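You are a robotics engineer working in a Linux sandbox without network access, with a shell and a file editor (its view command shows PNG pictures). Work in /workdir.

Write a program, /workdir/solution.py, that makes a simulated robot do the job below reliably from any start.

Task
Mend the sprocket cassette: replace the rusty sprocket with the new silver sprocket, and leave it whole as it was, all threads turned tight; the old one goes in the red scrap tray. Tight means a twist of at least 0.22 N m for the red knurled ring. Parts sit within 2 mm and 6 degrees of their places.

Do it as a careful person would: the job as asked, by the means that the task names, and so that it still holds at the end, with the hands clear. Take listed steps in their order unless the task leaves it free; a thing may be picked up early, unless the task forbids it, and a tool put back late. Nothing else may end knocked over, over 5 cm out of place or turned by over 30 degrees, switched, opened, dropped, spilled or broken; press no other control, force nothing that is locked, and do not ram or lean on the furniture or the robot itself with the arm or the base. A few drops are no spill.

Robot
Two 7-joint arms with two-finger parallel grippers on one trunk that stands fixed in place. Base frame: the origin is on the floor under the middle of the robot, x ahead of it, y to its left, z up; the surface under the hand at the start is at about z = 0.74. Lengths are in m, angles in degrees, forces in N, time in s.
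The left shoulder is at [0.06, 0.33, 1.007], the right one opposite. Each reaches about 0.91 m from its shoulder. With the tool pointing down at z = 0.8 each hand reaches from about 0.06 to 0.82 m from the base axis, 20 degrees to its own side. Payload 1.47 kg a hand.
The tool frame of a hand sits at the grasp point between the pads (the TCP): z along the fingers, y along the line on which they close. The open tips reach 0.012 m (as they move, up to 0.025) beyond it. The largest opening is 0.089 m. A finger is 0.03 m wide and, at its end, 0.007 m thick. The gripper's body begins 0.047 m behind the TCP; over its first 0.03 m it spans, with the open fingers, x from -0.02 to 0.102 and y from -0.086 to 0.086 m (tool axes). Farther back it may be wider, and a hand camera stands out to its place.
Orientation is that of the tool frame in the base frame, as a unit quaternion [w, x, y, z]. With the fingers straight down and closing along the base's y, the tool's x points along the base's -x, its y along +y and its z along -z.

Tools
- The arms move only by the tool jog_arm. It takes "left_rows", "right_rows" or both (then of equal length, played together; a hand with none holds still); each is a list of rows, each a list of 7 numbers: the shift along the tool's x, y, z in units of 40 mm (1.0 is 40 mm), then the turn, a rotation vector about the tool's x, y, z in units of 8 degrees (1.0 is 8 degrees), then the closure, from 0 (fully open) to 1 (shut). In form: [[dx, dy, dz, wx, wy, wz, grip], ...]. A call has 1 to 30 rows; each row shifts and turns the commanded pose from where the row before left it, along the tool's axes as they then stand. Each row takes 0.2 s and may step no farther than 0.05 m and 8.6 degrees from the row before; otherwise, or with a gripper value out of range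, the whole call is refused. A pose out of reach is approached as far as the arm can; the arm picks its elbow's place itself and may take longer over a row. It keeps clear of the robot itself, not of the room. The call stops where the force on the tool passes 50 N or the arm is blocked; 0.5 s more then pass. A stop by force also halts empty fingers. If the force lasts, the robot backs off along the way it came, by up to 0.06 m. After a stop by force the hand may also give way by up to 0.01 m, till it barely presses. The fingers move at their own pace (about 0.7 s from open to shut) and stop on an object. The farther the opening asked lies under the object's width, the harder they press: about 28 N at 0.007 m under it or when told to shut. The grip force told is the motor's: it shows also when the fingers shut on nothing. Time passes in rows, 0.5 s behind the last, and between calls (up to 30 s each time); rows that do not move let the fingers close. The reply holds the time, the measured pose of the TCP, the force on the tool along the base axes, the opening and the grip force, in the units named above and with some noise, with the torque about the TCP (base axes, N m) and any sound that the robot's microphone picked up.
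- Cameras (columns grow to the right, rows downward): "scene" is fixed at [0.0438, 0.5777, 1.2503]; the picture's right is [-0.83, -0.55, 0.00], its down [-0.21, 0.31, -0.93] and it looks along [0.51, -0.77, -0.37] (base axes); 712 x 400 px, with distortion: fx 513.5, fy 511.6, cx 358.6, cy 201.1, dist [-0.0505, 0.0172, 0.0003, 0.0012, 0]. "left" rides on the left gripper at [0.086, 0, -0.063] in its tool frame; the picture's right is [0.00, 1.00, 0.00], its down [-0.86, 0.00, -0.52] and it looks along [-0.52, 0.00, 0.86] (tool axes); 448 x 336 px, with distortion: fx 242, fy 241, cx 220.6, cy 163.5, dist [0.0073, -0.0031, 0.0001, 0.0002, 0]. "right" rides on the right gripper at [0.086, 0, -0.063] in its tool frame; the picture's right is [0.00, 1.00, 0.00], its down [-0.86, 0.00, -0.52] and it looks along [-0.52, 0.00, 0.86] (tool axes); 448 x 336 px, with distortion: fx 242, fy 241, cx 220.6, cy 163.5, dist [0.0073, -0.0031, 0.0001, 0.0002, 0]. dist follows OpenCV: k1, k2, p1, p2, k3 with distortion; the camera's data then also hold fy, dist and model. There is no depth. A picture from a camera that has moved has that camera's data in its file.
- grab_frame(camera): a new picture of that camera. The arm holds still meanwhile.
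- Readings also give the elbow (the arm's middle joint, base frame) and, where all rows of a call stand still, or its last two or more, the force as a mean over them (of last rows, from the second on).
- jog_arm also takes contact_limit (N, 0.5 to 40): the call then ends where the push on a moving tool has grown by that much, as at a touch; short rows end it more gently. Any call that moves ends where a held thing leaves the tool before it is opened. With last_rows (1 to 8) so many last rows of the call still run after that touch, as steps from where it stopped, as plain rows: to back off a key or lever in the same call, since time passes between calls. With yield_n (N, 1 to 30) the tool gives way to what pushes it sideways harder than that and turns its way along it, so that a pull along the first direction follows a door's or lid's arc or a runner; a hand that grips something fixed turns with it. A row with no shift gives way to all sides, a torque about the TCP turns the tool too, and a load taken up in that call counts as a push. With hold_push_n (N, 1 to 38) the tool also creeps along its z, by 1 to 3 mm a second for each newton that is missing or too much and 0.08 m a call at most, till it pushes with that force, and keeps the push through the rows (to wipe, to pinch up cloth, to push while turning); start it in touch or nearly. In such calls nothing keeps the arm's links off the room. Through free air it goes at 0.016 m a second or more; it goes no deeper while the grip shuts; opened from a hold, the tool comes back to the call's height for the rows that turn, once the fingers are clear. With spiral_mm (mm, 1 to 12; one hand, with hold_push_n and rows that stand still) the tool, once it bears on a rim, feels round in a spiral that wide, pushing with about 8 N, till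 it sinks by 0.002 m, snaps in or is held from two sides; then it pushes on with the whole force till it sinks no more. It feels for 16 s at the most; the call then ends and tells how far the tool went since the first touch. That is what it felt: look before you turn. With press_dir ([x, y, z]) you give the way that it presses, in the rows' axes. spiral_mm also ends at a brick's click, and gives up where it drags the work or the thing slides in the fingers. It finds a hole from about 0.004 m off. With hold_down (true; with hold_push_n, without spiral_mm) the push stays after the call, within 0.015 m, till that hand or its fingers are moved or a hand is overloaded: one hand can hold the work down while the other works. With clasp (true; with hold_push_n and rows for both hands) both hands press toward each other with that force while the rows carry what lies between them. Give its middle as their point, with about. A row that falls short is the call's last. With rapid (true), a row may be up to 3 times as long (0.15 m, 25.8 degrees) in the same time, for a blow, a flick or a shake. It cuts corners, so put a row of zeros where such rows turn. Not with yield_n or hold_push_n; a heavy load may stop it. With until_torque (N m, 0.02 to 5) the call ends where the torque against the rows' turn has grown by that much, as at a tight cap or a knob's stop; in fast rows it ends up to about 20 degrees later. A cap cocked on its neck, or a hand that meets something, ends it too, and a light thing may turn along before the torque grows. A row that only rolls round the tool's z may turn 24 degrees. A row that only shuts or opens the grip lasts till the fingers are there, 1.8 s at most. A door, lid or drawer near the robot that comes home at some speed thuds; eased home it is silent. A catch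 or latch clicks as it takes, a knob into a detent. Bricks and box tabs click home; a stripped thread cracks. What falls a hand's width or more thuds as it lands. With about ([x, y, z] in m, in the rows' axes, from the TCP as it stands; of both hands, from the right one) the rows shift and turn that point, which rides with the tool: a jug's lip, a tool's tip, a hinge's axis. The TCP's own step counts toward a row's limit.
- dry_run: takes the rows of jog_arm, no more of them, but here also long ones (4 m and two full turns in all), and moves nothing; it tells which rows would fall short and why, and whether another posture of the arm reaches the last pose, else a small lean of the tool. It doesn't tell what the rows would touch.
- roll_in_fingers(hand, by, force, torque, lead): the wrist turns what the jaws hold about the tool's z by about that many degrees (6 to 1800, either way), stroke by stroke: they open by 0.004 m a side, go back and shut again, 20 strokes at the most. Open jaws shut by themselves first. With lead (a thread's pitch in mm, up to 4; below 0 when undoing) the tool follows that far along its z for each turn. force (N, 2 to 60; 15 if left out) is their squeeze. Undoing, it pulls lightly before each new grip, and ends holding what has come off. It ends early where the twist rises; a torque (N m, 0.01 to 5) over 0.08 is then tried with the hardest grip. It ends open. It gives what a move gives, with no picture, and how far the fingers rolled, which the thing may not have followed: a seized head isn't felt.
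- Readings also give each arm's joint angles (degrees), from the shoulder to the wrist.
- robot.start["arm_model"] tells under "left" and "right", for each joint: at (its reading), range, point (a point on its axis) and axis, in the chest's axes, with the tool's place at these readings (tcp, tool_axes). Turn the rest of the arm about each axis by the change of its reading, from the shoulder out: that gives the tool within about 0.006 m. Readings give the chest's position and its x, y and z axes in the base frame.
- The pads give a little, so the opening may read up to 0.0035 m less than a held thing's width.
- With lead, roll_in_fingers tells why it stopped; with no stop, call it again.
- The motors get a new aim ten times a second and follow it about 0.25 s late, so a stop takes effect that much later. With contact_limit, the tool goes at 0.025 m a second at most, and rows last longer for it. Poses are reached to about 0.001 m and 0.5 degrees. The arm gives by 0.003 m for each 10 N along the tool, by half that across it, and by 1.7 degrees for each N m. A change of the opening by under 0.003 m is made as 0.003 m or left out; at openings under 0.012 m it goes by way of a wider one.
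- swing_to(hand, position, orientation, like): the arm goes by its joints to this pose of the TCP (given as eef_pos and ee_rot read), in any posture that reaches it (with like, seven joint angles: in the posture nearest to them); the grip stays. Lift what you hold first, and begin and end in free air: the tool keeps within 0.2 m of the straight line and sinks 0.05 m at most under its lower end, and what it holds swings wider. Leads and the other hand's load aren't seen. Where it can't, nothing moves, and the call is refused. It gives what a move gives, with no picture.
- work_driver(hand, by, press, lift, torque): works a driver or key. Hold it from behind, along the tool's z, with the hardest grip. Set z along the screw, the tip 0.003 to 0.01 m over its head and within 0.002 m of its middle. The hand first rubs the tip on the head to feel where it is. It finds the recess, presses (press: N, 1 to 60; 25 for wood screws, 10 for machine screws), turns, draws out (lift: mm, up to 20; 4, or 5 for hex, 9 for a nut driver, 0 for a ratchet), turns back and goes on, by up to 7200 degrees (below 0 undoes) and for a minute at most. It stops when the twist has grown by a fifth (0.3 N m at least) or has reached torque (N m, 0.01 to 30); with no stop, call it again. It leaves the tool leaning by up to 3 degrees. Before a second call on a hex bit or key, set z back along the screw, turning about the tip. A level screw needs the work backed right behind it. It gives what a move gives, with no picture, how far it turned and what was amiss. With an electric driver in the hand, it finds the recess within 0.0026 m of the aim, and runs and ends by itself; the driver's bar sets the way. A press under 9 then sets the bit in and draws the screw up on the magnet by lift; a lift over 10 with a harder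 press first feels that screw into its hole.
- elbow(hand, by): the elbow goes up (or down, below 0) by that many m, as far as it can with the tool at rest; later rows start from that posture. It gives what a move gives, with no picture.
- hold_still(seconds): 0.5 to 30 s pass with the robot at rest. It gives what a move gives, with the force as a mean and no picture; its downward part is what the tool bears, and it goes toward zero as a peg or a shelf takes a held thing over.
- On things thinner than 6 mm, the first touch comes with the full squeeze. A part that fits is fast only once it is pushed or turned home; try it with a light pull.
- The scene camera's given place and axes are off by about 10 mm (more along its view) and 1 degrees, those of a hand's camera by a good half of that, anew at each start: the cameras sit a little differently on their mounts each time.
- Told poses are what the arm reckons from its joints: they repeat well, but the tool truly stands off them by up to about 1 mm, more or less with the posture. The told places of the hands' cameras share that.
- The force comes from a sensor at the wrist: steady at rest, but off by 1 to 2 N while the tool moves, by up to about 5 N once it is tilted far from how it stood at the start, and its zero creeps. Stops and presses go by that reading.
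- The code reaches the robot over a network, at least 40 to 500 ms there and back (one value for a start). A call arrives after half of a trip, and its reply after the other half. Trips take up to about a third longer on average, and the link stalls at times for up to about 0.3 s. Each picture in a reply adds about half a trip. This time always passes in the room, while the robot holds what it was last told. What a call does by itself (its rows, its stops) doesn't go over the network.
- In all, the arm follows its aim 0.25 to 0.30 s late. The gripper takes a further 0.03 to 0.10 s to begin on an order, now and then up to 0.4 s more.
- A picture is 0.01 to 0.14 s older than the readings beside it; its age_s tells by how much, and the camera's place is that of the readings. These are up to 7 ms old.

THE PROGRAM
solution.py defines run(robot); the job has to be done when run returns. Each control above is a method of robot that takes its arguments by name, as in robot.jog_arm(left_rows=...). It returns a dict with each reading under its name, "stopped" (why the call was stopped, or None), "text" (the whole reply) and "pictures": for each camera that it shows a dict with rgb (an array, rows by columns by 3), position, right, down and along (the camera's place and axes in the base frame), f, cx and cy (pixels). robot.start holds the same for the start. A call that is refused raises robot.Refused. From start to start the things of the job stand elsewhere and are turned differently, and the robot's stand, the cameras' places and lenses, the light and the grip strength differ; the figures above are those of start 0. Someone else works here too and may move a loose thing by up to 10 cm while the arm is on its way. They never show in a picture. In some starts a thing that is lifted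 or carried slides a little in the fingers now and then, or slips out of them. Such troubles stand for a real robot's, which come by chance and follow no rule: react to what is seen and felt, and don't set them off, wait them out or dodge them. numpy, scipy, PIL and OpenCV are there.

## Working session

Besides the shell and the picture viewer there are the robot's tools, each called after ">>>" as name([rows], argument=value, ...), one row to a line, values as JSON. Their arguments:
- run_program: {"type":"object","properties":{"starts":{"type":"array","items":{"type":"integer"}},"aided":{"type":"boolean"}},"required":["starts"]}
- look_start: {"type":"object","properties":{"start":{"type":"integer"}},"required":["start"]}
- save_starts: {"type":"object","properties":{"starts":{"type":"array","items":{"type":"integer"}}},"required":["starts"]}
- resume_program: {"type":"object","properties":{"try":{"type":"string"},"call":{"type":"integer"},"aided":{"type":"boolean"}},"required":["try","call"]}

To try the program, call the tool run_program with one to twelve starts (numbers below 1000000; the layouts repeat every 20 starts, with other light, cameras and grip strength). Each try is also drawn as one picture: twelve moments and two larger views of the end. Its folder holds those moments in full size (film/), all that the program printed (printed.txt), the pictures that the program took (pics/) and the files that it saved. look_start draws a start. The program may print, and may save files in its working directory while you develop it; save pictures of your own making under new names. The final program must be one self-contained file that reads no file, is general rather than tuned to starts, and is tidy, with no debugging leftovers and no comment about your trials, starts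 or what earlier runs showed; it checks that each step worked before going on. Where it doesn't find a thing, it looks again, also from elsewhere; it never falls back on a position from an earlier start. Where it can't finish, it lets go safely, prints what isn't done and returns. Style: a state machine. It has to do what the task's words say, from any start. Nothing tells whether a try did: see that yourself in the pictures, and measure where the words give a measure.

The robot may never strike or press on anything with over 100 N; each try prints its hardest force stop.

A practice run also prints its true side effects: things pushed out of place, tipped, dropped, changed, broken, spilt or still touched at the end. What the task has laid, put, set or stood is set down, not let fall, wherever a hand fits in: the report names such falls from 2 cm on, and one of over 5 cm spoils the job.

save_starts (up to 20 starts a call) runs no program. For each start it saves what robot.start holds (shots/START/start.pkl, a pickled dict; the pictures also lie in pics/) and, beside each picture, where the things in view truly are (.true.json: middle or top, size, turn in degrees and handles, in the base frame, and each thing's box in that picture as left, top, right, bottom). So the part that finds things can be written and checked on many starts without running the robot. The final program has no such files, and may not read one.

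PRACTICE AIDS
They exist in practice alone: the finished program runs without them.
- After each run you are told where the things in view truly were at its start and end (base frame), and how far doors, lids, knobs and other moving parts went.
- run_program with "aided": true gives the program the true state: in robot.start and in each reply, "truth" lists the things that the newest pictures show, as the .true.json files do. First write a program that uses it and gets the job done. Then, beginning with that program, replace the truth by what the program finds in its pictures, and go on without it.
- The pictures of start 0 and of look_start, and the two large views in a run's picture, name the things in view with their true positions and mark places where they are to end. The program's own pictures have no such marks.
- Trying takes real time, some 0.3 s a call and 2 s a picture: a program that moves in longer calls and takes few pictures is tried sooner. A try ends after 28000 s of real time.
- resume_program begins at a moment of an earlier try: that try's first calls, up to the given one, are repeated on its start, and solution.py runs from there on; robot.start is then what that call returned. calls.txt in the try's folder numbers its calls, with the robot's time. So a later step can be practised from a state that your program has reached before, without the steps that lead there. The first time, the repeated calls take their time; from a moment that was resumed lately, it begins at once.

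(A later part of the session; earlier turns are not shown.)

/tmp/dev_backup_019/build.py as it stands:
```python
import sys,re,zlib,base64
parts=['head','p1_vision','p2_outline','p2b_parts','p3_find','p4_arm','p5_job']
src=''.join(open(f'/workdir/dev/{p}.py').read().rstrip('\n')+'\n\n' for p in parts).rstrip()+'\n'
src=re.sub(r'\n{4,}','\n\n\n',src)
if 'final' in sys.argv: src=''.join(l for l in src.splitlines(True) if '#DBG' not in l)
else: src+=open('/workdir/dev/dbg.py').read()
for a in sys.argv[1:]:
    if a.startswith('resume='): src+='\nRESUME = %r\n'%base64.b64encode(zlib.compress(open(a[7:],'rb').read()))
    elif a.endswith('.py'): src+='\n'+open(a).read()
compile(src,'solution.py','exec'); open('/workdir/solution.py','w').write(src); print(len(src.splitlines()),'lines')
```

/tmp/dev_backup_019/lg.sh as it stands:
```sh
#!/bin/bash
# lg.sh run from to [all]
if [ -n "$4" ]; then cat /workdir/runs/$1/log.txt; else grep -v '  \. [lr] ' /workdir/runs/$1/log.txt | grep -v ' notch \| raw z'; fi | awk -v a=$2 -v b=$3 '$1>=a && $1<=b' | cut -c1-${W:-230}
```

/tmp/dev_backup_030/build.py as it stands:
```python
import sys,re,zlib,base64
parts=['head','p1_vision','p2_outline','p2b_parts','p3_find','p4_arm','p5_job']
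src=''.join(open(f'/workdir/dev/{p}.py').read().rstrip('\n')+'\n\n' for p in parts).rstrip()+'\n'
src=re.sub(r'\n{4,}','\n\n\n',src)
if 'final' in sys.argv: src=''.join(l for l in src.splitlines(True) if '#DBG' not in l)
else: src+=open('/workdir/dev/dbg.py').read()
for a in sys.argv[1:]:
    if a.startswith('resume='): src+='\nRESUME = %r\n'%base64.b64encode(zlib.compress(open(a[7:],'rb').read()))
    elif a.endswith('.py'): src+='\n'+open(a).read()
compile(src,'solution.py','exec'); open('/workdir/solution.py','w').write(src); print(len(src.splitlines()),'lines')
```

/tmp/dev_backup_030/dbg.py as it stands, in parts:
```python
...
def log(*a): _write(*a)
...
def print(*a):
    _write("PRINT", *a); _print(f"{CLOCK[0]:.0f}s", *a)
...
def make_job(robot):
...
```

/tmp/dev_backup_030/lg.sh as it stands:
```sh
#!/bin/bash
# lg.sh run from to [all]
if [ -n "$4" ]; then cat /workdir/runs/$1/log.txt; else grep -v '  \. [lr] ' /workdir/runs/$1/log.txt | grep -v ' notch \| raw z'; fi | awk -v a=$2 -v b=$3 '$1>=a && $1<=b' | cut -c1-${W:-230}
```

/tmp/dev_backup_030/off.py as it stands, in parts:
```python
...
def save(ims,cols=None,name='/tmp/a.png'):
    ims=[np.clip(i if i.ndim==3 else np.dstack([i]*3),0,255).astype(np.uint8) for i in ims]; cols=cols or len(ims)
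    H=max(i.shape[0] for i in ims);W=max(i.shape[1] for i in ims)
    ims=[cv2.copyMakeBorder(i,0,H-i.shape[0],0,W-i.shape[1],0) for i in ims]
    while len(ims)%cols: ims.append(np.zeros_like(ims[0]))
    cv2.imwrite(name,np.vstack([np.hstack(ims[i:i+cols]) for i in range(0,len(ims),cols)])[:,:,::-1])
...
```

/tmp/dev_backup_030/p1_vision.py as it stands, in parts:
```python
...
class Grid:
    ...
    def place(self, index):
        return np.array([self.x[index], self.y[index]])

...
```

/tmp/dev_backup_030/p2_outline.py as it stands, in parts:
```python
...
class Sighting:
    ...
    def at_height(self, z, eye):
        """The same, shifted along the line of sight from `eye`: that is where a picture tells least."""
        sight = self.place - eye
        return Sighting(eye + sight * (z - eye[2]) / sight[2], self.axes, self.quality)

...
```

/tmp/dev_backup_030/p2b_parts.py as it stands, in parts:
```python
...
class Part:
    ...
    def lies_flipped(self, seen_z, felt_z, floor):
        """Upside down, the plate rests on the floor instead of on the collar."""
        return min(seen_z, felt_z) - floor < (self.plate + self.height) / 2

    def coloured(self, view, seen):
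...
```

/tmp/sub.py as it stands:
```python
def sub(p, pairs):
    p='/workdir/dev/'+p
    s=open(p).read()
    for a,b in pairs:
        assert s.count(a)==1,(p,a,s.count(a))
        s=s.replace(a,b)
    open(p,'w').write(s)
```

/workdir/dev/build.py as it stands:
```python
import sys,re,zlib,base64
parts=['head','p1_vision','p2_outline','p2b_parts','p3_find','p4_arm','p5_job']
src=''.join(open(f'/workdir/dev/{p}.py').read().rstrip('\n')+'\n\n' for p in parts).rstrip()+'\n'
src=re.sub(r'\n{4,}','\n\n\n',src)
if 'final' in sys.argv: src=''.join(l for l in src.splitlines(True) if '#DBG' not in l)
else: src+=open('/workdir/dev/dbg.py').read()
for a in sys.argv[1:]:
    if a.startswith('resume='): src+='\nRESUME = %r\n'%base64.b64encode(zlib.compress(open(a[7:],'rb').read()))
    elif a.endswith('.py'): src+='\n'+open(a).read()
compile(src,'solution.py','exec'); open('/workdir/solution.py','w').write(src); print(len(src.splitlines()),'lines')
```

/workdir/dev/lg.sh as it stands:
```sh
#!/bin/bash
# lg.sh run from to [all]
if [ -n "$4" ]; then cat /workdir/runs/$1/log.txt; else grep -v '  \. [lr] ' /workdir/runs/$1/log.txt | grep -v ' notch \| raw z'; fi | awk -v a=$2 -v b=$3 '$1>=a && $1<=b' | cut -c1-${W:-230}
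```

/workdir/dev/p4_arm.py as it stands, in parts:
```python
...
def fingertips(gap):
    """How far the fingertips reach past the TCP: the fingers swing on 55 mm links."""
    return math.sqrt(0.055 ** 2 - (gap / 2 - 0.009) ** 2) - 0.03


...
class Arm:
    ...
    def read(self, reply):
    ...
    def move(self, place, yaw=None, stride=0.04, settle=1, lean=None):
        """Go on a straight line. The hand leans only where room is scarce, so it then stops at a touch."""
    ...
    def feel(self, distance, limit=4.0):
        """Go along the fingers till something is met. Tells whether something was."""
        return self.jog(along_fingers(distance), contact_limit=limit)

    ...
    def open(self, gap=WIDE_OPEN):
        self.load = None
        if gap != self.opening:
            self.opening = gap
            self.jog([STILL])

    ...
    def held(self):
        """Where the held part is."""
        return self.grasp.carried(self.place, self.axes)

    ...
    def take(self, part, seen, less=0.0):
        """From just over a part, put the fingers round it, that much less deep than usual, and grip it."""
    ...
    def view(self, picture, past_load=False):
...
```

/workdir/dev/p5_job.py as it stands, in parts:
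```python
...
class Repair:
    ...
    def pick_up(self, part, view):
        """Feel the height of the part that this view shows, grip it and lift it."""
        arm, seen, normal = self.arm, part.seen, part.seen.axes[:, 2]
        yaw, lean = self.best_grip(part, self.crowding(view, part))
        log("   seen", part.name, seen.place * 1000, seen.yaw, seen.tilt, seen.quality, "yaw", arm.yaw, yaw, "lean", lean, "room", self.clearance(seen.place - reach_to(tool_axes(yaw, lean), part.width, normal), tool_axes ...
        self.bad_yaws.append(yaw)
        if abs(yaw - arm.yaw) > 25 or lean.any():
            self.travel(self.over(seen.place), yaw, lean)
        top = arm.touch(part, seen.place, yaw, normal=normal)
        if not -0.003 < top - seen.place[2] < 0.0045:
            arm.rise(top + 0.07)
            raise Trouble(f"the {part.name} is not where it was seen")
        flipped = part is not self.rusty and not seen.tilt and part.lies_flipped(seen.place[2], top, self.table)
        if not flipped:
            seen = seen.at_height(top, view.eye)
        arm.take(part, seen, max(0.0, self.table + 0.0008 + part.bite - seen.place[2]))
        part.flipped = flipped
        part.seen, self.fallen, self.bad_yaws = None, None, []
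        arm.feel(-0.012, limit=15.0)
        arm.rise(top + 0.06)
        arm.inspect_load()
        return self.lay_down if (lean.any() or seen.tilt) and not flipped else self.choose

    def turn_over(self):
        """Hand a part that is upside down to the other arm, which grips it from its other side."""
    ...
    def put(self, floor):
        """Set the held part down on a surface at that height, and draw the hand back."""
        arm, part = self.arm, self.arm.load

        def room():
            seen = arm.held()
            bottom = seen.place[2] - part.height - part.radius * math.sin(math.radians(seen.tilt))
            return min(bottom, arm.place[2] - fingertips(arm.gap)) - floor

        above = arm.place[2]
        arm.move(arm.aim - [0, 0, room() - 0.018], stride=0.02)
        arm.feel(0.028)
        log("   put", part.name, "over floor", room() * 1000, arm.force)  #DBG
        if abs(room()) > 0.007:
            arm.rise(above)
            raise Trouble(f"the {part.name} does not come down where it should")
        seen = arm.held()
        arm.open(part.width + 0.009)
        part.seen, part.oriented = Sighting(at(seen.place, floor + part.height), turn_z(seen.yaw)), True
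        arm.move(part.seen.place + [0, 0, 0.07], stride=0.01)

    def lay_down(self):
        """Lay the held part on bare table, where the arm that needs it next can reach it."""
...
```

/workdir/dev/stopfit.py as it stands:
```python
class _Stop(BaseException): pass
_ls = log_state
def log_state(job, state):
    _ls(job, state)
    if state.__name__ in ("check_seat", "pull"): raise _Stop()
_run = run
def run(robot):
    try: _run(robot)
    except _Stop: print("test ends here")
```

```bash
cd /workdir; python3 - <<'E'
exec(open('/tmp/sub.py').read())
sub('p5_job.py',[
('''        """Set the held part down on a surface at that height, and draw the hand back."""
        arm, part = self.arm, self.arm.load

        def room():
            seen = arm.held()
            bottom = seen.place[2] - part.height - part.radius * math.sin(math.radians(seen.tilt))
            return min(bottom, arm.place[2] - fingertips(arm.gap)) - floor

        above = arm.place[2]
        arm.move(arm.aim - [0, 0, room() - 0.018], stride=0.02)
        arm.feel(0.028)
        log("   put", part.name, "over floor", room() * 1000, arm.force)  #DBG
        if abs(room()) > 0.007:
''','''        """Set the held part down on a surface at that height, and draw the hand back."""
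        arm, part, above = self.arm, self.arm.load, self.arm.place[2]
        droop = part.radius * math.sin(math.radians(arm.held().tilt))     # a tilted part meets it that much sooner

        def room():
            return min(arm.held().place[2] - part.height, arm.place[2] - fingertips(arm.gap)) - floor

        arm.move(arm.aim - [0, 0, room() - droop - 0.018], stride=0.02)
        arm.feel(droop + 0.028)
        log("   put", part.name, "over floor", room() * 1000, arm.force)  #DBG
        if not -0.007 < room() < droop + 0.007:
'''),
])
E
python3 dev/build.py resume=runs/021_start101/state_256.pkl dev/stopfit.py
```

```text
1679 lines
```

>>> resume_program(try="021_start101", call=256, aided=true)

```text
start 101: the program ran to its end; ended at 758 s after 203 calls; force stops 0; side effects: none; picture: runs/032_start101/film.png
truly, at the start (base frame, m): new silver sprocket middle [0.611, 0.237, 0.766], turned -91.0 degrees; gold sprocket middle [0.68, 0.08, 0.879], turned -90.0 degrees; black sprocket middle [0.68, 0.08, 0.884], turned -90.0 degrees; red knurled ring middle [0.68, 0.08, 0.888], turned -90.0 degrees; rusty sprocket middle [0.68, 0.08, 0.874], turned -90.0 degrees; scrap tray top [0.572, -0.088, 0.744], turned -89.0 degrees; red scrap tray middle [0.572, -0.088, 0.752], turned -89.0 degrees
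truly, at the end (base frame, m): 
442s the fingers did not get hold of the silver sprocket
506s the silver sprocket slipped out of the fingers
538s the fingers did not get hold of the silver sprocket
565s the fingers did not get hold of the silver sprocket
584s the fingers did not get hold of the silver sprocket
609s the fingers did not get hold of the silver sprocket
635s the fingers did not get hold of the silver sprocket
665s the fingers did not get hold of the silver sprocket
692s the fingers did not get hold of the silver sprocket
718s the fingers did not get hold of the silver sprocket
748s the fingers did not get hold of the silver sprocket
758s Not done: the silver sprocket is not on the hub; the gold sprocket is not on the hub; the black sprocket is not on the hub; the red ring is not on the hub; the ring is not tightened.
```

```bash
cd /workdir; W=200 dev/lg.sh 032_start101 420 570 | grep -v 'PIC [0-9]* $' | cut -c1-200; grep STATE runs/018_start21/log.txt | sed -n 5,14p;  python3 dev/build.py resume=runs/018_start21/state_139.pkl dev/stopfit.py
```

```text
 423.0    seen silver sprocket [620.08 193.10 755.17] -96.50 25.17 0.7787 yaw 309.18 283.08 lean [0. 0.] room 0.0146
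 436.5    touch silver sprocket found-expected 0.1844
 442.5 PRINT the fingers did not get hold of the silver sprocket
 442.5 STATE fetch silver sprocket #277
 448.7       PIC 282 new silver sprocket [0.615, 0.188, 0.749] y-94.0 t19
 458.6    on hub None
 461.0 STATE fetch silver sprocket #289
 474.2    seen silver sprocket [615.15 187.75 752.10] -94.24 18.83 0.9592 yaw 308.56 265.90 lean [0. 0.] room 0.0143
 485.7    touch silver sprocket found-expected -0.1263
 493.6       PIC 306 new silver sprocket [0.615, 0.188, 0.79] y-95.0 t20; sprocket board [0.649, 0.312, 0.754] y-91.0 t0
 493.6    in hand silver sprocket offset [6.31 0.0012 18.72] deep 0.1116 moved [-0.7336 -1.69 0.1078] -0.0376 tilt 19.77 q 0.6649 at [0.6151 0.1867 0.7929]
 493.6 STATE lay_down silver sprocket #306
 499.5       PIC 310 new silver sprocket [0.52, 0.373, 0.843] y-93.0 t20
 499.5    in hand silver sprocket offset [6.88 -0.2509 18.71] deep 0.1236 moved [-0.2244 0.58 0.0104] 0.0266 tilt 19.59 q 0.7128 at [0.5196 0.372 0.8462]
 499.5    spot [0.5197 0.3644] seen 0.5963 not bare 0.
 505.6 PRINT the silver sprocket slipped out of the fingers
 505.6 STATE note_loss silver sprocket #313
 506.6 STATE fetch silver sprocket #316
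 516.6    on hub None
 525.2    seen silver sprocket [522.58 383.42 742.28] 124.36 0. 0.9903 yaw 41.22 44.36 lean [0. 0.] room 0.1997
 532.0    touch silver sprocket found-expected -0.2057
 537.2 HEARD stopped in row 1 (left hand): the held thing left the tool; the commanded pose is now the measured one
 538.3 PRINT the fingers did not get hold of the silver sprocket
 538.3 STATE fetch silver sprocket #334
 552.1    seen silver sprocket [526.07 380.93 742.13] 122.39 0. 1.00 yaw 327.59 322.39 lean [0. 0.] room 0.2343
 558.5    touch silver sprocket found-expected -0.0516
 563.6 HEARD stopped in row 1 (left hand): the held thing left the tool; the commanded pose is now the measured one
 564.7 PRINT the fingers did not get hold of the silver sprocket
 564.7 STATE fetch silver sprocket #349
 149.2 STATE lay_down red ring #86
 162.0 STATE pull black sprocket #94
 184.8 STATE lay_down black sprocket #107
 197.9 STATE pull gold sprocket #115
 207.9 STATE note_loss gold sprocket #120
 209.2 STATE fetch gold sprocket #123
 238.6 STATE fetch gold sprocket #139
 258.1 STATE fetch gold sprocket #151
 277.6 STATE fetch gold sprocket #163
 297.1 STATE fetch gold sprocket #175
1679 lines
```

>>> resume_program(try="018_start21", call=139, aided=true)

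```text
start 21: the program ran to its end; ended at 296 s after 27 calls; force stops 0; side effects: none; picture: runs/033_start21/film.png
truly, at the start (base frame, m): new silver sprocket middle [0.611, 0.237, 0.766], turned -91.0 degrees; gold sprocket middle [0.68, 0.08, 0.879], turned -90.0 degrees; black sprocket middle [0.68, 0.08, 0.884], turned -90.0 degrees; red knurled ring middle [0.68, 0.08, 0.888], turned -90.0 degrees; rusty sprocket middle [0.68, 0.08, 0.874], turned -90.0 degrees; scrap tray top [0.572, -0.088, 0.744], turned -89.0 degrees; red scrap tray middle [0.572, -0.088, 0.752], turned -89.0 degrees
truly, at the end (base frame, m): gold sprocket middle [0.496, 0.05, 0.742], turned -147.0 degrees; black sprocket middle [0.503, 0.208, 0.742], turned -90.0 degrees; red knurled ring middle [0.537, 0.122, 0.746], turned -174.0 degrees; rusty sprocket middle [0.68, 0.08, 0.874], turned -90.0 degrees; scrap tray top [0.572, -0.088, 0.744], turned -89.0 degrees; red scrap tray middle [0.572, -0.088, 0.752], turned -89.0 degrees; sprocket board middle [0.649, 0.312, 0.754], turned -91.0 degrees; cassette leaflet middle [0.911, 0.12, 0.873], turned -97.0 degrees
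296s test ends here
```

```bash
cd /workdir; W=260 dev/lg.sh 032_start101 436 443 all; W=260 dev/lg.sh 032_start101 499 566 all | grep -v 'notch\|raw z' | cut -c1-260 | head -48; python3 - <<'E'
from PIL import Image
import glob
fs=[f for n in (307,310,311,314,315,316,326,327,328) for f in glob.glob(f'/workdir/runs/032_start101/pics/{n}_*.png')]
print(fs)
ims=[Image.open(f).convert('RGB').resize((448,336)) for f in fs][:6]
W=Image.new('RGB',(448*3,336*2))
for i,m in enumerate(ims): W.paste(m,(448*(i%3),336*(i//3)))
W.save('/tmp/a.png')
E
```

```text
 436.5       . l #272 15 [623.00 179.70 779.60] 282.98 off [0.3 -1.00 6.00] J [19 35 -4 101 4 44 116] F [0.9 -1.10 1.00] T [0.04 0.02 -0.02] gap 42.40 0.3 STOP 
 436.5    touch silver sprocket found-expected 0.1844
 437.6       . l #273 2 [622.30 181.40 780.50] 283.07 off [-0.7 1.70 -1.10] J [19 35 -4 101 4 44 116] F [0.2 -0.2 0.5] T [0.03 0.03 -0.01] gap 42.40 0.1  
 438.9       . l #274 1 [622.40 181.30 781.50] 283.07 off [0.1 -0.1 1.00] J [19 35 -4 101 4 45 116] F [0.4 -0.1 -0.1] T [0.03 0.05 0.] gap 72.40 0.  
 440.4       . l #275 4 [622.20 184.50 775.80] 283.07 off [0.3 -0.5 0.9] J [18 35 -4 101 4 44 115] F [0.4 0. -0.2] T [0.03 0.04 0.] gap 72.40 0.  
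 441.4       . l #276 1 [621.70 184.10 776.00] 283.07 off [-0.2 -0.9 1.10] J [18 35 -4 101 4 44 115] F [0.2 -0.4 0.5] T [0.03 0.07 0.01] gap 48.50 0.2  
 442.5       . l #277 1 [621.70 184.20 776.00] 283.07 off [-0.2 -0.8 1.10] J [18 35 -4 101 4 44 115] F [0.5 -0.1 0.] T [0.04 0.06 0.] gap 72.40 0.1  
 442.5 PRINT the fingers did not get hold of the silver sprocket
 442.5 STATE fetch silver sprocket #277
 499.5       . l #309 4 [519.50 365.20 864.90] 267.25 off [-0.2 0.8 -0.7] J [17 7 -22 128 4 46 80] F [0.3 0. -0.5] T [0.02 0.03 0.] gap 58.70 27.70  
 499.5       PIC 310 new silver sprocket [0.52, 0.373, 0.843] y-93.0 t20
 499.5    in hand silver sprocket offset [6.88 -0.2509 18.71] deep 0.1236 moved [-0.2244 0.58 0.0104] 0.0266 tilt 19.59 q 0.7128 at [0.5196 0.372 0.8462]
 499.5       PIC 311 
 499.5    spot [0.5197 0.3644] seen 0.5963 not bare 0.
 501.6       . l #312 5 [519.30 365.10 792.30] 267.32 off [-0.4 0.7 -0.9] J [16 16 -20 130 10 35 76] F [0.3 -0.2 -0.4] T [0.04 0.05 0.] gap 58.70 27.50  
 505.6       . l #313 20 [519.50 365.10 765.60] 267.25 off [-0.2 0.7 10.50] J [14 20 -18 130 12 31 74] F [0.1 -0.3 -0.1] T [0.07 0.02 -0.01] gap 48.80 0. STOP 
 505.6 PRINT the silver sprocket slipped out of the fingers
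 505.6 STATE note_loss silver sprocket #313
 506.6       . l #314 1 [519.90 364.80 765.90] 267.25 off [0.4 -0.3 0.3] J [14 20 -18 130 12 31 74] F [0.3 -0.1 0.] T [0.04 0.05 0.] gap 88.70 0.1  
 506.6       PIC 315 
 506.6 STATE fetch silver sprocket #316
 508.9       . l #317 6 [518.80 365.30 941.80] 267.25 off [-0.7 0.2 0.6] J [17 0 -22 122 0 59 83] F [0.4 -0.2 -0.2] T [0.05 0.05 0.] gap 88.70 0.  
 510.2       . l #318 3 [518.40 365.70 994.80] 267.25 off [-0.4 0.4 -0.4] J [17 -3 -21 116 -1 67 84] F [0.3 -0.2 -0.4] T [0.05 0.04 -0.01] gap 88.70 0.  
 515.4       . l #319 swing_to [679.80 80.30 994.60] 22.96 off [0.1 -0.1 -0.6] J [21 46 3 45 -2 89 -134] F [0.2 -0.3 -0.3] T [0.07 0.02 0.] gap 88.70 0.1  
 516.6       . l #320 3 [679.20 80.30 951.40] 23.07 off [-0.5 -0.1 0.2] J [20 44 3 56 -2 80 -134] F [0.3 -0.3 -0.2] T [0.05 0.05 0.] gap 88.70 0.  
 516.6       PIC 321 
 516.6    on hub None
 520.6       . l #322 14 [459.20 365.10 1020.30] 50.05 off [-0.7 0.3 -0.3] J [7 -15 -10 124 -3 71 -132] F [0.3 -0.2 -0.1] T [0.05 0.04 -0.01] gap 88.70 0.1  
 520.6       PIC 323 
 523.5       . l #324 5 [514.40 378.50 940.60] 41.22 off [-0.3 0. -0.6] J [7 -1 -13 122 0 58 -145] F [0.5 -0.1 -0.1] T [0.04 0.06 0.] gap 88.70 0.2  
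 525.2       . l #325 5 [514.30 378.20 830.40] 41.22 off [-0.4 -0.3 -1.40] J [6 10 -12 130 3 40 -147] F [0.3 -0.2 -0.1] T [0.05 0.04 0.] gap 88.70 0.  
 525.2       PIC 326 
 525.2    seen silver sprocket [522.58 383.42 742.28] 124.36 0. 0.9903 yaw 41.22 44.36 lean [0. 0.] room 0.1997
 526.8       . l #327 1 [514.40 378.30 830.60] 41.22 off [-0.3 -0.2 -1.20] J [6 10 -12 130 3 40 -147] F [0.3 0. 0.] T [0.02 0.04 0.] gap 42.40 0.1  
 527.8       . l #328 2 [522.30 383.10 830.70] 44.20 off [-0.3 -0.3 -1.10] J [6 11 -12 128 4 41 -145] F [0.4 -0.1 -0.2] T [0.03 0.05 0.] gap 42.40 0.  
 532.0       . l #329 19 [521.90 383.50 765.70] 44.05 off [-0.7 0.1 6.70] J [4 20 -10 130 7 31 -147] F [0.4 -0.2 -0.2] T [0.05 0.06 0.] gap 42.40 0. STOP 
 532.0    touch silver sprocket found-expected -0.2057
 533.1       . l #330 2 [521.80 383.50 768.10] 44.05 off [-0.1 0. 0.4] J [4 19 -10 130 7 31 -147] F [0.5 -0.3 -0.2] T [0.06 0.07 0.] gap 42.40 0.1  
 534.2       . l #331 1 [521.80 383.50 768.00] 44.05 off [-0.1 0. 0.3] J [4 19 -10 130 7 31 -147] F [0.5 -0.2 -0.2] T [0.05 0.07 0.] gap 72.40 0.1  
 535.5       . l #332 3 [523.00 383.20 762.20] 44.05 off [0.4 -0.2 -0.1] J [4 20 -10 130 7 31 -147] F [0.4 -0.1 -0.2] T [0.03 0.06 -0.01] gap 72.40 0.1  
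 537.2       . l #333 1 [523.50 383.50 765.10] 44.20 off [0.9 0.1 2.80] J [4 20 -10 130 7 31 -147] F [0. -0.3 0.9] T [0.04 0.06 0.01] gap 48.50 0.2 STOP stopped in row 1 (left hand): the held thing left the tool; the commanded pose is now the measured one
 537.2 HEARD stopped in row 1 (left hand): the held thing left the tool; the commanded pose is now the measured one
 538.3       . l #334 1 [523.50 383.50 765.10] 44.20 off [0. 0. 0.] J [4 20 -10 130 7 31 -147] F [0.4 -0.1 -0.1] T [0.04 0.05 0.01] gap 72.40 0.  
 538.3 PRINT the fingers did not get hold of the silver sprocket
 538.3 STATE fetch silver sprocket #334
 539.4       . l #335 1 [523.50 383.50 765.10] 44.20 off [0. 0. 0.] J [4 20 -10 130 7 31 -147] F [0.4 -0.2 -0.1] T [0.06 0.04 0.01] gap 88.70 0.1  
 541.3       . l #336 6 [523.40 383.70 941.10] 44.16 off [-0.1 0.2 -0.1] J [4 1 -11 120 0 58 -142] F [0.5 -0.2 -0.2] T [0.05 0.07 0.01] gap 88.70 0.1  
 542.6       . l #337 3 [524.30 383.20 995.10] 44.16 off [0.9 -0.5 -0.1] J [4 -2 -11 114 0 67 -142] F [0.4 -0.3 -0.3] T [0.06 0.06 0.] gap 88.70 0.  
 549.0       . l #338 swing_to [522.60 383.50 994.70] 327.59 off [0. 0.1 -0.5] J [0 -2 -6 114 0 68 141] F [0.5 -0.2 -0.2] T [0.06 0.07 0.] gap 88.70 0.  
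 550.2       . l #339 3 [522.30 383.50 941.20] 327.59 off [-0.3 0.1 -0.] J [0 1 -6 120 0 59 141] F [0.5 -0.2 -0.4] T [0.05 0.08 0.] gap 88.70 0.  
 552.1       . l #340 6 [522.40 383.50 812.10] 327.59 off [-0.2 0.1 -0.2] J [-6 13 0 129 0 38 141] F [0.6 -0.2 -0.2] T [0.05 0.08 0.] gap 88.70 0.  
 552.1       PIC 341 
 552.1    seen silver sprocket [526.07 380.93 742.13] 122.39 0. 1.00 yaw 327.59 322.39 lean [0. 0.] room 0.2343
 553.9       . l #342 1 [522.20 383.50 811.80] 327.59 off [-0.4 0.1 -0.5] J [-6 13 0 129 0 38 141] F [0.6 -0.2 -0.3] T [0.05 0.09 0.01] gap 41.60 0.  
 554.9       . l #343 2 [526.10 380.90 812.30] 322.30 off [0. -0. 0.] J [-6 14 0 128 0 38 136] F [0.4 -0.5 -0.2] T [0.08 0.07 0.] gap 41.60 0.  
 558.5       . l #344 16 [525.90 381.30 765.80] 322.44 off [-0.2 0.4 7.00] J [-6 20 0 129 0 31 136] F [0.5 0. 0.] T [0.05 0.06 0.] gap 41.60 0.1 STOP 
 558.5    touch silver sprocket found-expected -0.0516
[]
```

View /tmp/a.png

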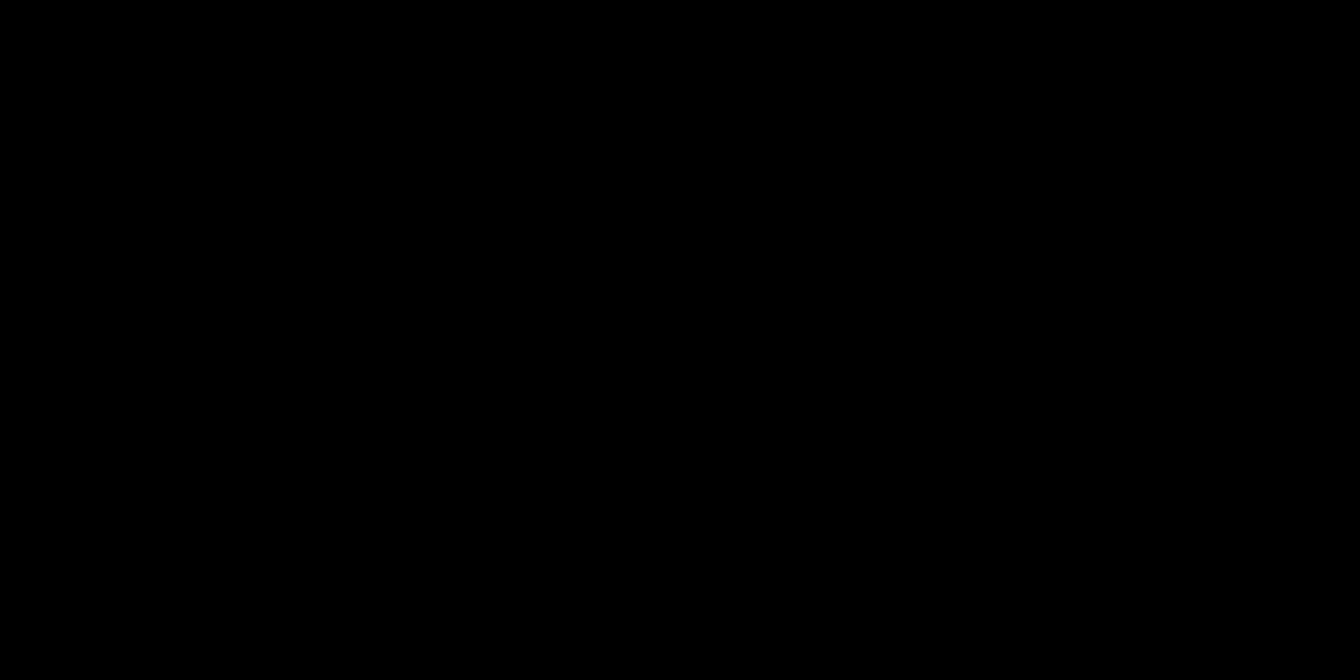

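```bash
cd /workdir; ls runs/032_start101/pics/*.png | xargs -n1 basename | tr '\n' ' '; python3 - <<'E'
from PIL import Image
import glob
fs=sorted(glob.glob('/workdir/runs/032_start101/pics/*.png'))
fs=[f for f in fs if 300<=int(f.split('/')[-1][:3])<=345]
print(fs)
ims=[Image.open(f).convert('RGB').resize((448,336)) for f in fs][:9]
W=Image.new('RGB',(448*3,336*3))
for i,m in enumerate(ims): W.paste(m,(448*(i%3),336*(i//3)))
W.save('/tmp/a.png')
E
```

```text
297_scene.png 299_left.png 301_left.png 305_left.png 324_left.png 330_left.png 332_left.png 336_left.png 350_left.png 355_left.png 356_left.png 360_left.png 361_scene.png 366_left.png 368_left.png 371_left.png 387_left.png 401_left.png 417_left.png 431_left.png 445_left.png 465_left.png 481_left.png 494_left.png ['/workdir/runs/032_start101/pics/301_left.png', '/workdir/runs/032_start101/pics/305_left.png', '/workdir/runs/032_start101/pics/324_left.png', '/workdir/runs/032_start101/pics/330_left.png', '/workdir/runs/032_start101/pics/332_left.png', '/workdir/runs/032_start101/pics/336_left.png']
```

View /tmp/a.png

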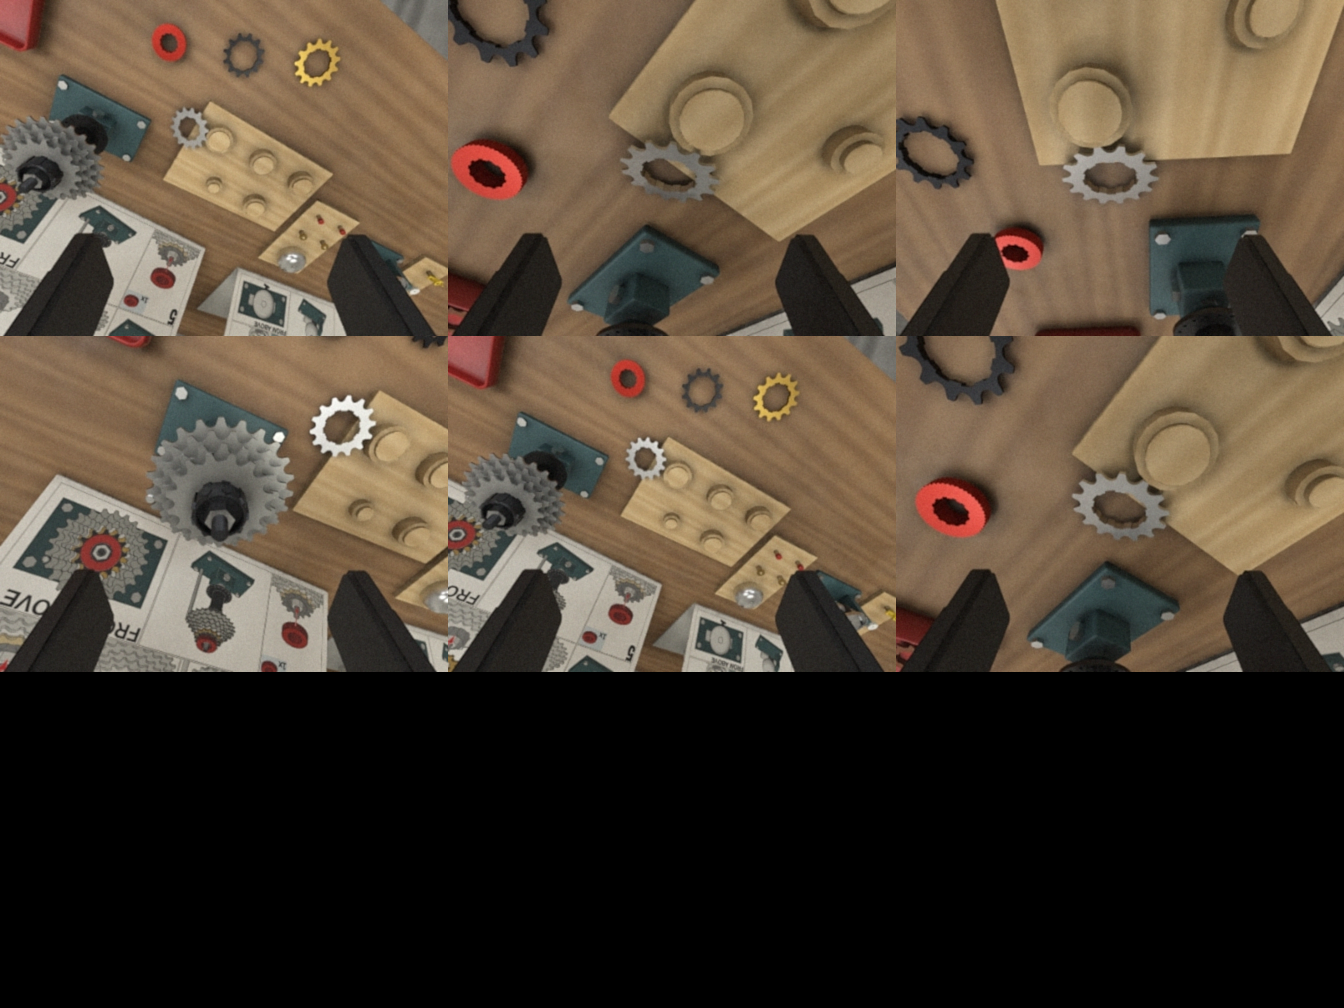

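```bash
cd /workdir; python3 - <<'E'
from PIL import Image
fs=[f'/workdir/runs/032_start101/pics/{n}_left.png' for n in (355,360,371,387,401,417)]
ims=[Image.open(f).convert('RGB').crop((112,100,336,300)).resize((448,400),Image.LANCZOS) for f in fs]
W=Image.new('RGB',(448*3,400*2))
for i,m in enumerate(ims): W.paste(m,(448*(i%3),400*(i//3)))
W.save('/tmp/a.png')
E
grep 'seen silver' runs/032_start101/log.txt | cut -c1-150;  grep 'PIC' runs/032_start101/log.txt | cut -c1-150 | tail -14
```

```text
 423.0    seen silver sprocket [620.08 193.10 755.17] -96.50 25.17 0.7787 yaw 309.18 283.08 lean [0. 0.] room 0.0146
 474.2    seen silver sprocket [615.15 187.75 752.10] -94.24 18.83 0.9592 yaw 308.56 265.90 lean [0. 0.] room 0.0143
 525.2    seen silver sprocket [522.58 383.42 742.28] 124.36 0. 0.9903 yaw 41.22 44.36 lean [0. 0.] room 0.1997
 552.1    seen silver sprocket [526.07 380.93 742.13] 122.39 0. 1.00 yaw 327.59 322.39 lean [0. 0.] room 0.2343
 571.7    seen silver sprocket [525.09 379.25 742.86] 121.33 0. 1.00 yaw 275.11 281.33 lean [0. 0.] room 0.2333
 597.1    seen silver sprocket [522.33 378.94 742.34] 120.62 0. 0.9906 yaw 40.86 40.62 lean [0. 0.] room 0.196
 622.6    seen silver sprocket [523.95 377.46 742.35] 119.84 0. 0.9952 yaw 328.90 319.84 lean [0. 0.] room 0.2322
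 642.6    seen silver sprocket [523.83 376.54 742.71] 118.70 0. 0.9952 yaw 267.25 78.70 lean [0. 0.] room 0.1714
 678.6    seen silver sprocket [522.04 376.98 742.36] 118.60 0. 1.00 yaw 328.90 338.60 lean [0. 0.] room 0.2143
 705.5    seen silver sprocket [522.07 374.19 742.21] 116.89 0. 0.9953 yaw 40.75 36.89 lean [0. 0.] room 0.1927
 725.1    seen silver sprocket [524.61 371.78 742.32] 114.97 0. 0.9953 yaw 94.46 294.97 lean [0. 0.] room 0.2269
 499.5       PIC 310 new silver sprocket [0.52, 0.373, 0.843] y-93.0 t20
 499.5       PIC 311 
 506.6       PIC 315 
 516.6       PIC 321 
 520.6       PIC 323 
 525.2       PIC 326 
 552.1       PIC 341 
 571.7       PIC 354 
 597.1       PIC 369 new silver sprocket [0.522, 0.378, 0.742] y-136.0 t180; sprocket board [0.65, 0.312, 0.754] y-91.0 t0
 622.6       PIC 383 new silver sprocket [0.524, 0.377, 0.742] y-137.0 t180
 642.6       PIC 396 new silver sprocket [0.524, 0.376, 0.742] y-138.0 t180
 678.6       PIC 415 new silver sprocket [0.522, 0.376, 0.742] y-138.0 t180
 705.5       PIC 430 
 725.1       PIC 443 
```

View /tmp/a.png

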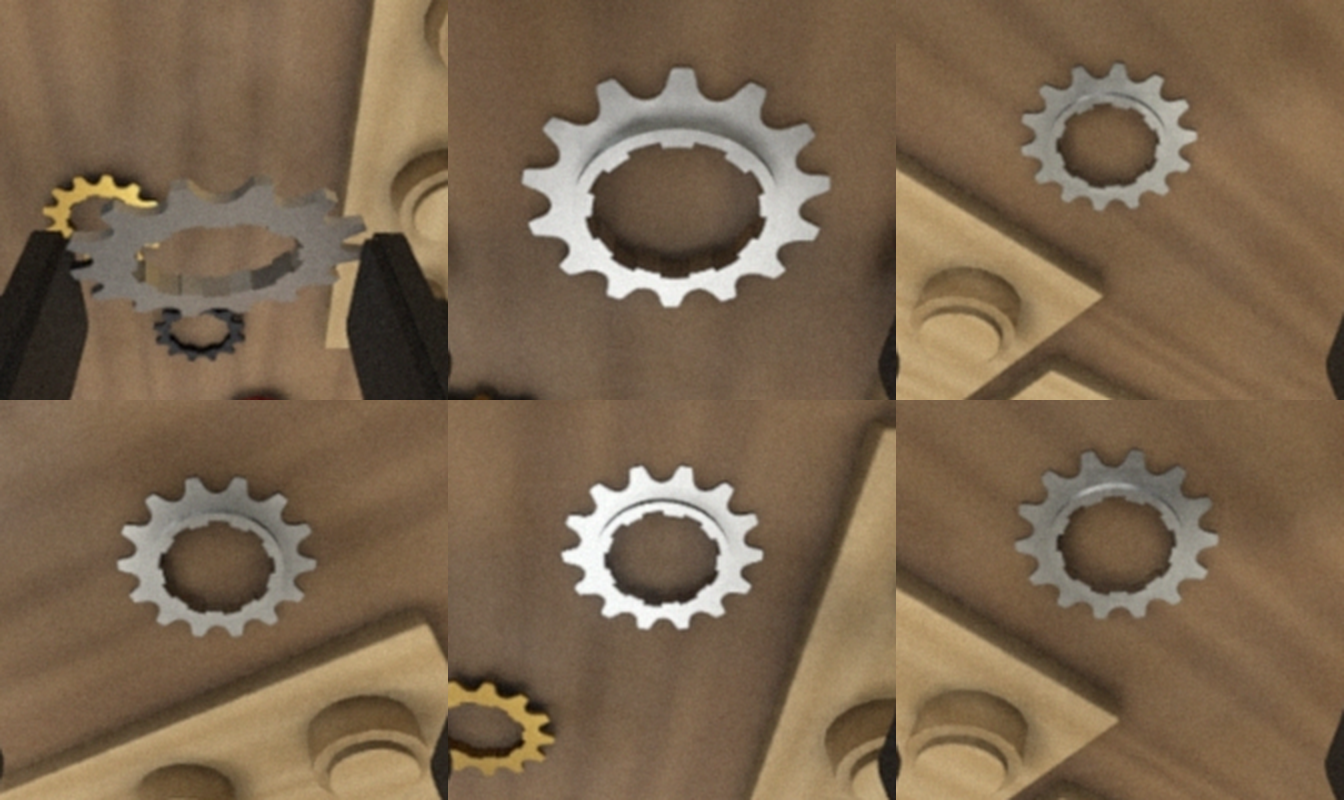

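```bash
cd /workdir; python3 - <<'E'
exec(open('/tmp/sub.py').read())
sub('p5_job.py',[
('''        arm.feel(droop + 0.028)
''','''        arm.feel(0.028 if droop < 0.004 else 0.02)      # pushed on, it would be levered out of the fingers
'''),
('''        if not -0.007 < room() < droop + 0.007:
''','''        if abs(room() - droop) > 0.007:
'''),
('''        if not flipped:
            seen = seen.at_height(top, view.eye)
        arm.take(part, seen, max(0.0, self.table + 0.0008 + part.bite - seen.place[2]))
''','''        if flipped:
            top = min(top, seen.place[2] + 0.001)       # the fingertips may have felt the collar
        lowest = top - part.plate - 0.0003 if flipped else self.table + 0.0008
        arm.take(part, seen.at_height(top, view.eye), max(0.0, lowest + part.bite - top))
'''),
])
sub('p2b_parts.py',[('''        return min(seen_z, felt_z) - floor < (self.plate + self.height) / 2
''','''        return min(seen_z, felt_z) - floor < self.plate + 0.4 * (self.height - self.plate)
''')])
E
sed -n '1,2p;314,318p' runs/032_start101/calls.txt; grep -n ' 506\.' runs/032_start101/calls.txt; python3 dev/build.py resume=runs/032_start101/state_316.pkl dev/stopfit.py
```

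```text
1 2.9 s swing_to
2 4.8 s jog_arm
314 506.6 s jog_arm
315 506.8 s grab_frame
316 507.0 s grab_frame
317 508.9 s jog_arm
318 510.2 s jog_arm
314:314 506.6 s jog_arm
315:315 506.8 s grab_frame
1680 lines
```

>>> resume_program(try="032_start101", call=316, aided=true)

```text
start 101: the program ran to its end; ended at 620 s after 64 calls; force stops 0; side effects: cassette large is still touched; picture: runs/034_start101/film.png
truly, at the start (base frame, m): new silver sprocket middle [0.611, 0.237, 0.766], turned -91.0 degrees; gold sprocket middle [0.68, 0.08, 0.879], turned -90.0 degrees; black sprocket middle [0.68, 0.08, 0.884], turned -90.0 degrees; red knurled ring middle [0.68, 0.08, 0.888], turned -90.0 degrees; rusty sprocket middle [0.68, 0.08, 0.874], turned -90.0 degrees; scrap tray top [0.572, -0.088, 0.744], turned -89.0 degrees; red scrap tray middle [0.572, -0.088, 0.752], turned -89.0 degrees
truly, at the end (base frame, m): new silver sprocket middle [0.68, 0.08, 0.876], turned -90.0 degrees; black sprocket middle [0.503, 0.208, 0.742], turned -90.0 degrees; red knurled ring middle [0.536, 0.123, 0.746], turned -170.0 degrees; rusty sprocket middle [0.57, -0.088, 0.746], turned -136.0 degrees; scrap tray top [0.572, -0.088, 0.744], turned -89.0 degrees; cassette leaflet middle [0.911, 0.119, 0.873], turned -97.0 degrees; red scrap tray middle [0.572, -0.088, 0.752], turned -89.0 degrees; sprocket board middle [0.649, 0.312, 0.754], turned -91.0 degrees; dome board middle [0.717, 0.494, 0.752], turned -90.0 degrees; bell dome middle [0.765, 0.494, 0.765], turned -90.0 degrees
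620s test ends here
```

```bash
cd /workdir; W=230 dev/lg.sh 034_start101 506 700 | grep -v 'PIC [0-9]* $' | cut -c1-230 | head -50
```

```text
 517.3       PIC 321 new silver sprocket [0.614, 0.185, 0.748] y-96.0 t17; black sprocket [0.503, 0.208, 0.742] y-90.0 t0; red knurled ring [0.536, 0.123, 0.746] y-170.0 t0; rusty sprocket [0.57, -0.088, 0.746] y-136.0 t0; red scr
 517.3    on hub None
 521.1       PIC 323 gold sprocket [0.463, 0.292, 0.742] y-102.0 t0
 539.1    seen silver sprocket [613.87 184.88 751.07] -95.87 17.73 0.9532 yaw 308.05 264.34 lean [0. 0.] room 0.0127
 550.8    touch silver sprocket found-expected 0.3669
 558.8       PIC 342 new silver sprocket [0.613, 0.185, 0.789] y-96.0 t18
 558.8    in hand silver sprocket offset [7.02 -0.5803 19.04] deep -0.1171 moved [-0.5555 -0.898 -0.1145] -0.2942 tilt 17.47 q 0.7096 at [0.613 0.1848 0.7924]
 558.8 STATE lay_down silver sprocket #342
 568.5       PIC 346 new silver sprocket [0.523, 0.078, 0.997] y17.0 t18
 571.9       PIC 349 new silver sprocket [0.488, 0.038, 0.842] y15.0 t18
 571.9    in hand silver sprocket offset [6.32 0.3974 18.97] deep -0.0459 moved [0.4164 1.13 0.0669] 0.0454 tilt 17.66 q 0.8232 at [0.4895 0.0383 0.8449]
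 571.9       PIC 350 new silver sprocket [0.488, 0.038, 0.843] y15.0 t18
 571.9    spot [0.4957 0.0404] seen 0.6108 not bare 0.
 576.8    put silver sprocket over floor 7.19 [0.4 -0.3 -0.6]
 579.7 STATE fetch silver sprocket #354
 585.7       PIC 359 new silver sprocket [0.487, 0.037, 0.742] y15.0 t0
 585.7    seen silver sprocket [486.23 37.58 745.70] 14.94 0. 0.9952 yaw 0.8021 -5.06 lean [0. 0.] room 0.095
 591.8    touch silver sprocket found-expected -0.4175
 599.9       PIC 369 new silver sprocket [0.486, 0.038, 0.785] y15.0 t1
 599.9    in hand silver sprocket offset [-0.6809 0.206 17.04] deep 0.078 moved [0.8662 0.2309 0.0801] -0.1509 tilt 1.13 q 0.9805 at [0.4869 0.0382 0.7881]
 599.9 STATE fit silver sprocket #369
 609.8       PIC 373 new silver sprocket [0.679, 0.078, 0.925] y-90.0 t3
 609.8    in hand silver sprocket offset [-0.9655 -0.1697 16.93] deep 0.1935 moved [-0.451 -0.1367 0.1155] -0.2525 tilt 2.81 q 0.9392 at [0.679 0.0776 0.9278]
 613.2    aim error [0.602 0.5669 0.1293] -0.0996
 615.5    lowered silver sprocket short 7.93
 616.9    lowered silver sprocket short 3.13
 618.4    lowered silver sprocket short 2.13
 620.3    pressed 1.03
 620.3 STATE check_seat silver sprocket #380
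 620.3 PRINT test ends here
```

```bash
cd /workdir; cat > dev/x3.py <<'E'
def run(robot):
    job = make_job(robot); part = job.part = job.arm.load
    try:
        job.turn_over(); job.lay_down()
        job.fallen = part
        job.run()
    except _Stop: print("test ends here")
E
python3 dev/build.py resume=runs/021_start100/state_108.pkl dev/stopfit.py dev/x3.py; grep 'STATE lay_down' runs/021_start10[379]/log.txt | cut -c1-90
```

```text
1688 lines
runs/021_start103/log.txt: 140.8 STATE lay_down red ring #88
runs/021_start103/log.txt: 167.7 STATE lay_down black sprocket #107
runs/021_start103/log.txt: 199.1 STATE lay_down gold sprocket #128
runs/021_start107/log.txt: 152.7 STATE lay_down red ring #87
runs/021_start107/log.txt: 184.4 STATE lay_down black sprocket #108
runs/021_start107/log.txt: 214.0 STATE lay_down gold sprocket #127
runs/021_start107/log.txt: 455.4 STATE lay_down black sprocket #262
runs/021_start109/log.txt: 174.0 STATE lay_down red ring #88
runs/021_start109/log.txt: 212.9 STATE lay_down red ring #110
runs/021_start109/log.txt: 247.2 STATE lay_down red ring #131
runs/021_start109/log.txt: 282.3 STATE lay_down black sprocket #151
runs/021_start109/log.txt: 316.3 STATE lay_down gold sprocket #170
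```

>>> resume_program(try="021_start100", call=108, aided=true)

```text
start 100: the program ran to its end; ended at 391 s after 115 calls; force stops 1, the hardest at 50 N; side effects: none; picture: runs/035_start100/film.png
truly, at the start (base frame, m): new silver sprocket middle [0.504, 0.053, 0.766], turned -73.0 degrees; gold sprocket middle [0.53, -0.07, 0.879], turned -90.0 degrees; black sprocket middle [0.53, -0.07, 0.884], turned -90.0 degrees; red knurled ring middle [0.53, -0.07, 0.888], turned -90.0 degrees; rusty sprocket middle [0.53, -0.07, 0.874], turned -90.0 degrees; scrap tray top [0.445, -0.216, 0.744], turned -64.0 degrees; red scrap tray middle [0.445, -0.216, 0.752], turned -64.0 degrees
truly, at the end (base frame, m): new silver sprocket middle [0.504, 0.053, 0.766], turned -73.0 degrees; gold sprocket middle [0.53, -0.07, 0.879], turned -90.0 degrees; black sprocket middle [0.358, -0.09, 0.742], turned -100.0 degrees; red knurled ring middle [0.394, -0.006, 0.746], turned 179.0 degrees; rusty sprocket middle [0.53, -0.07, 0.874], turned -90.0 degrees; scrap tray top [0.445, -0.216, 0.744], turned -64.0 degrees; red scrap tray middle [0.445, -0.216, 0.752], turned -64.0 degrees; sprocket board middle [0.518, 0.137, 0.754], turned -73.0 degrees
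250s the fingers did not get hold of the black sprocket
268s the black sprocket slipped out of the fingers
310s the fingers did not get hold of the black sprocket
391s test ends here
```

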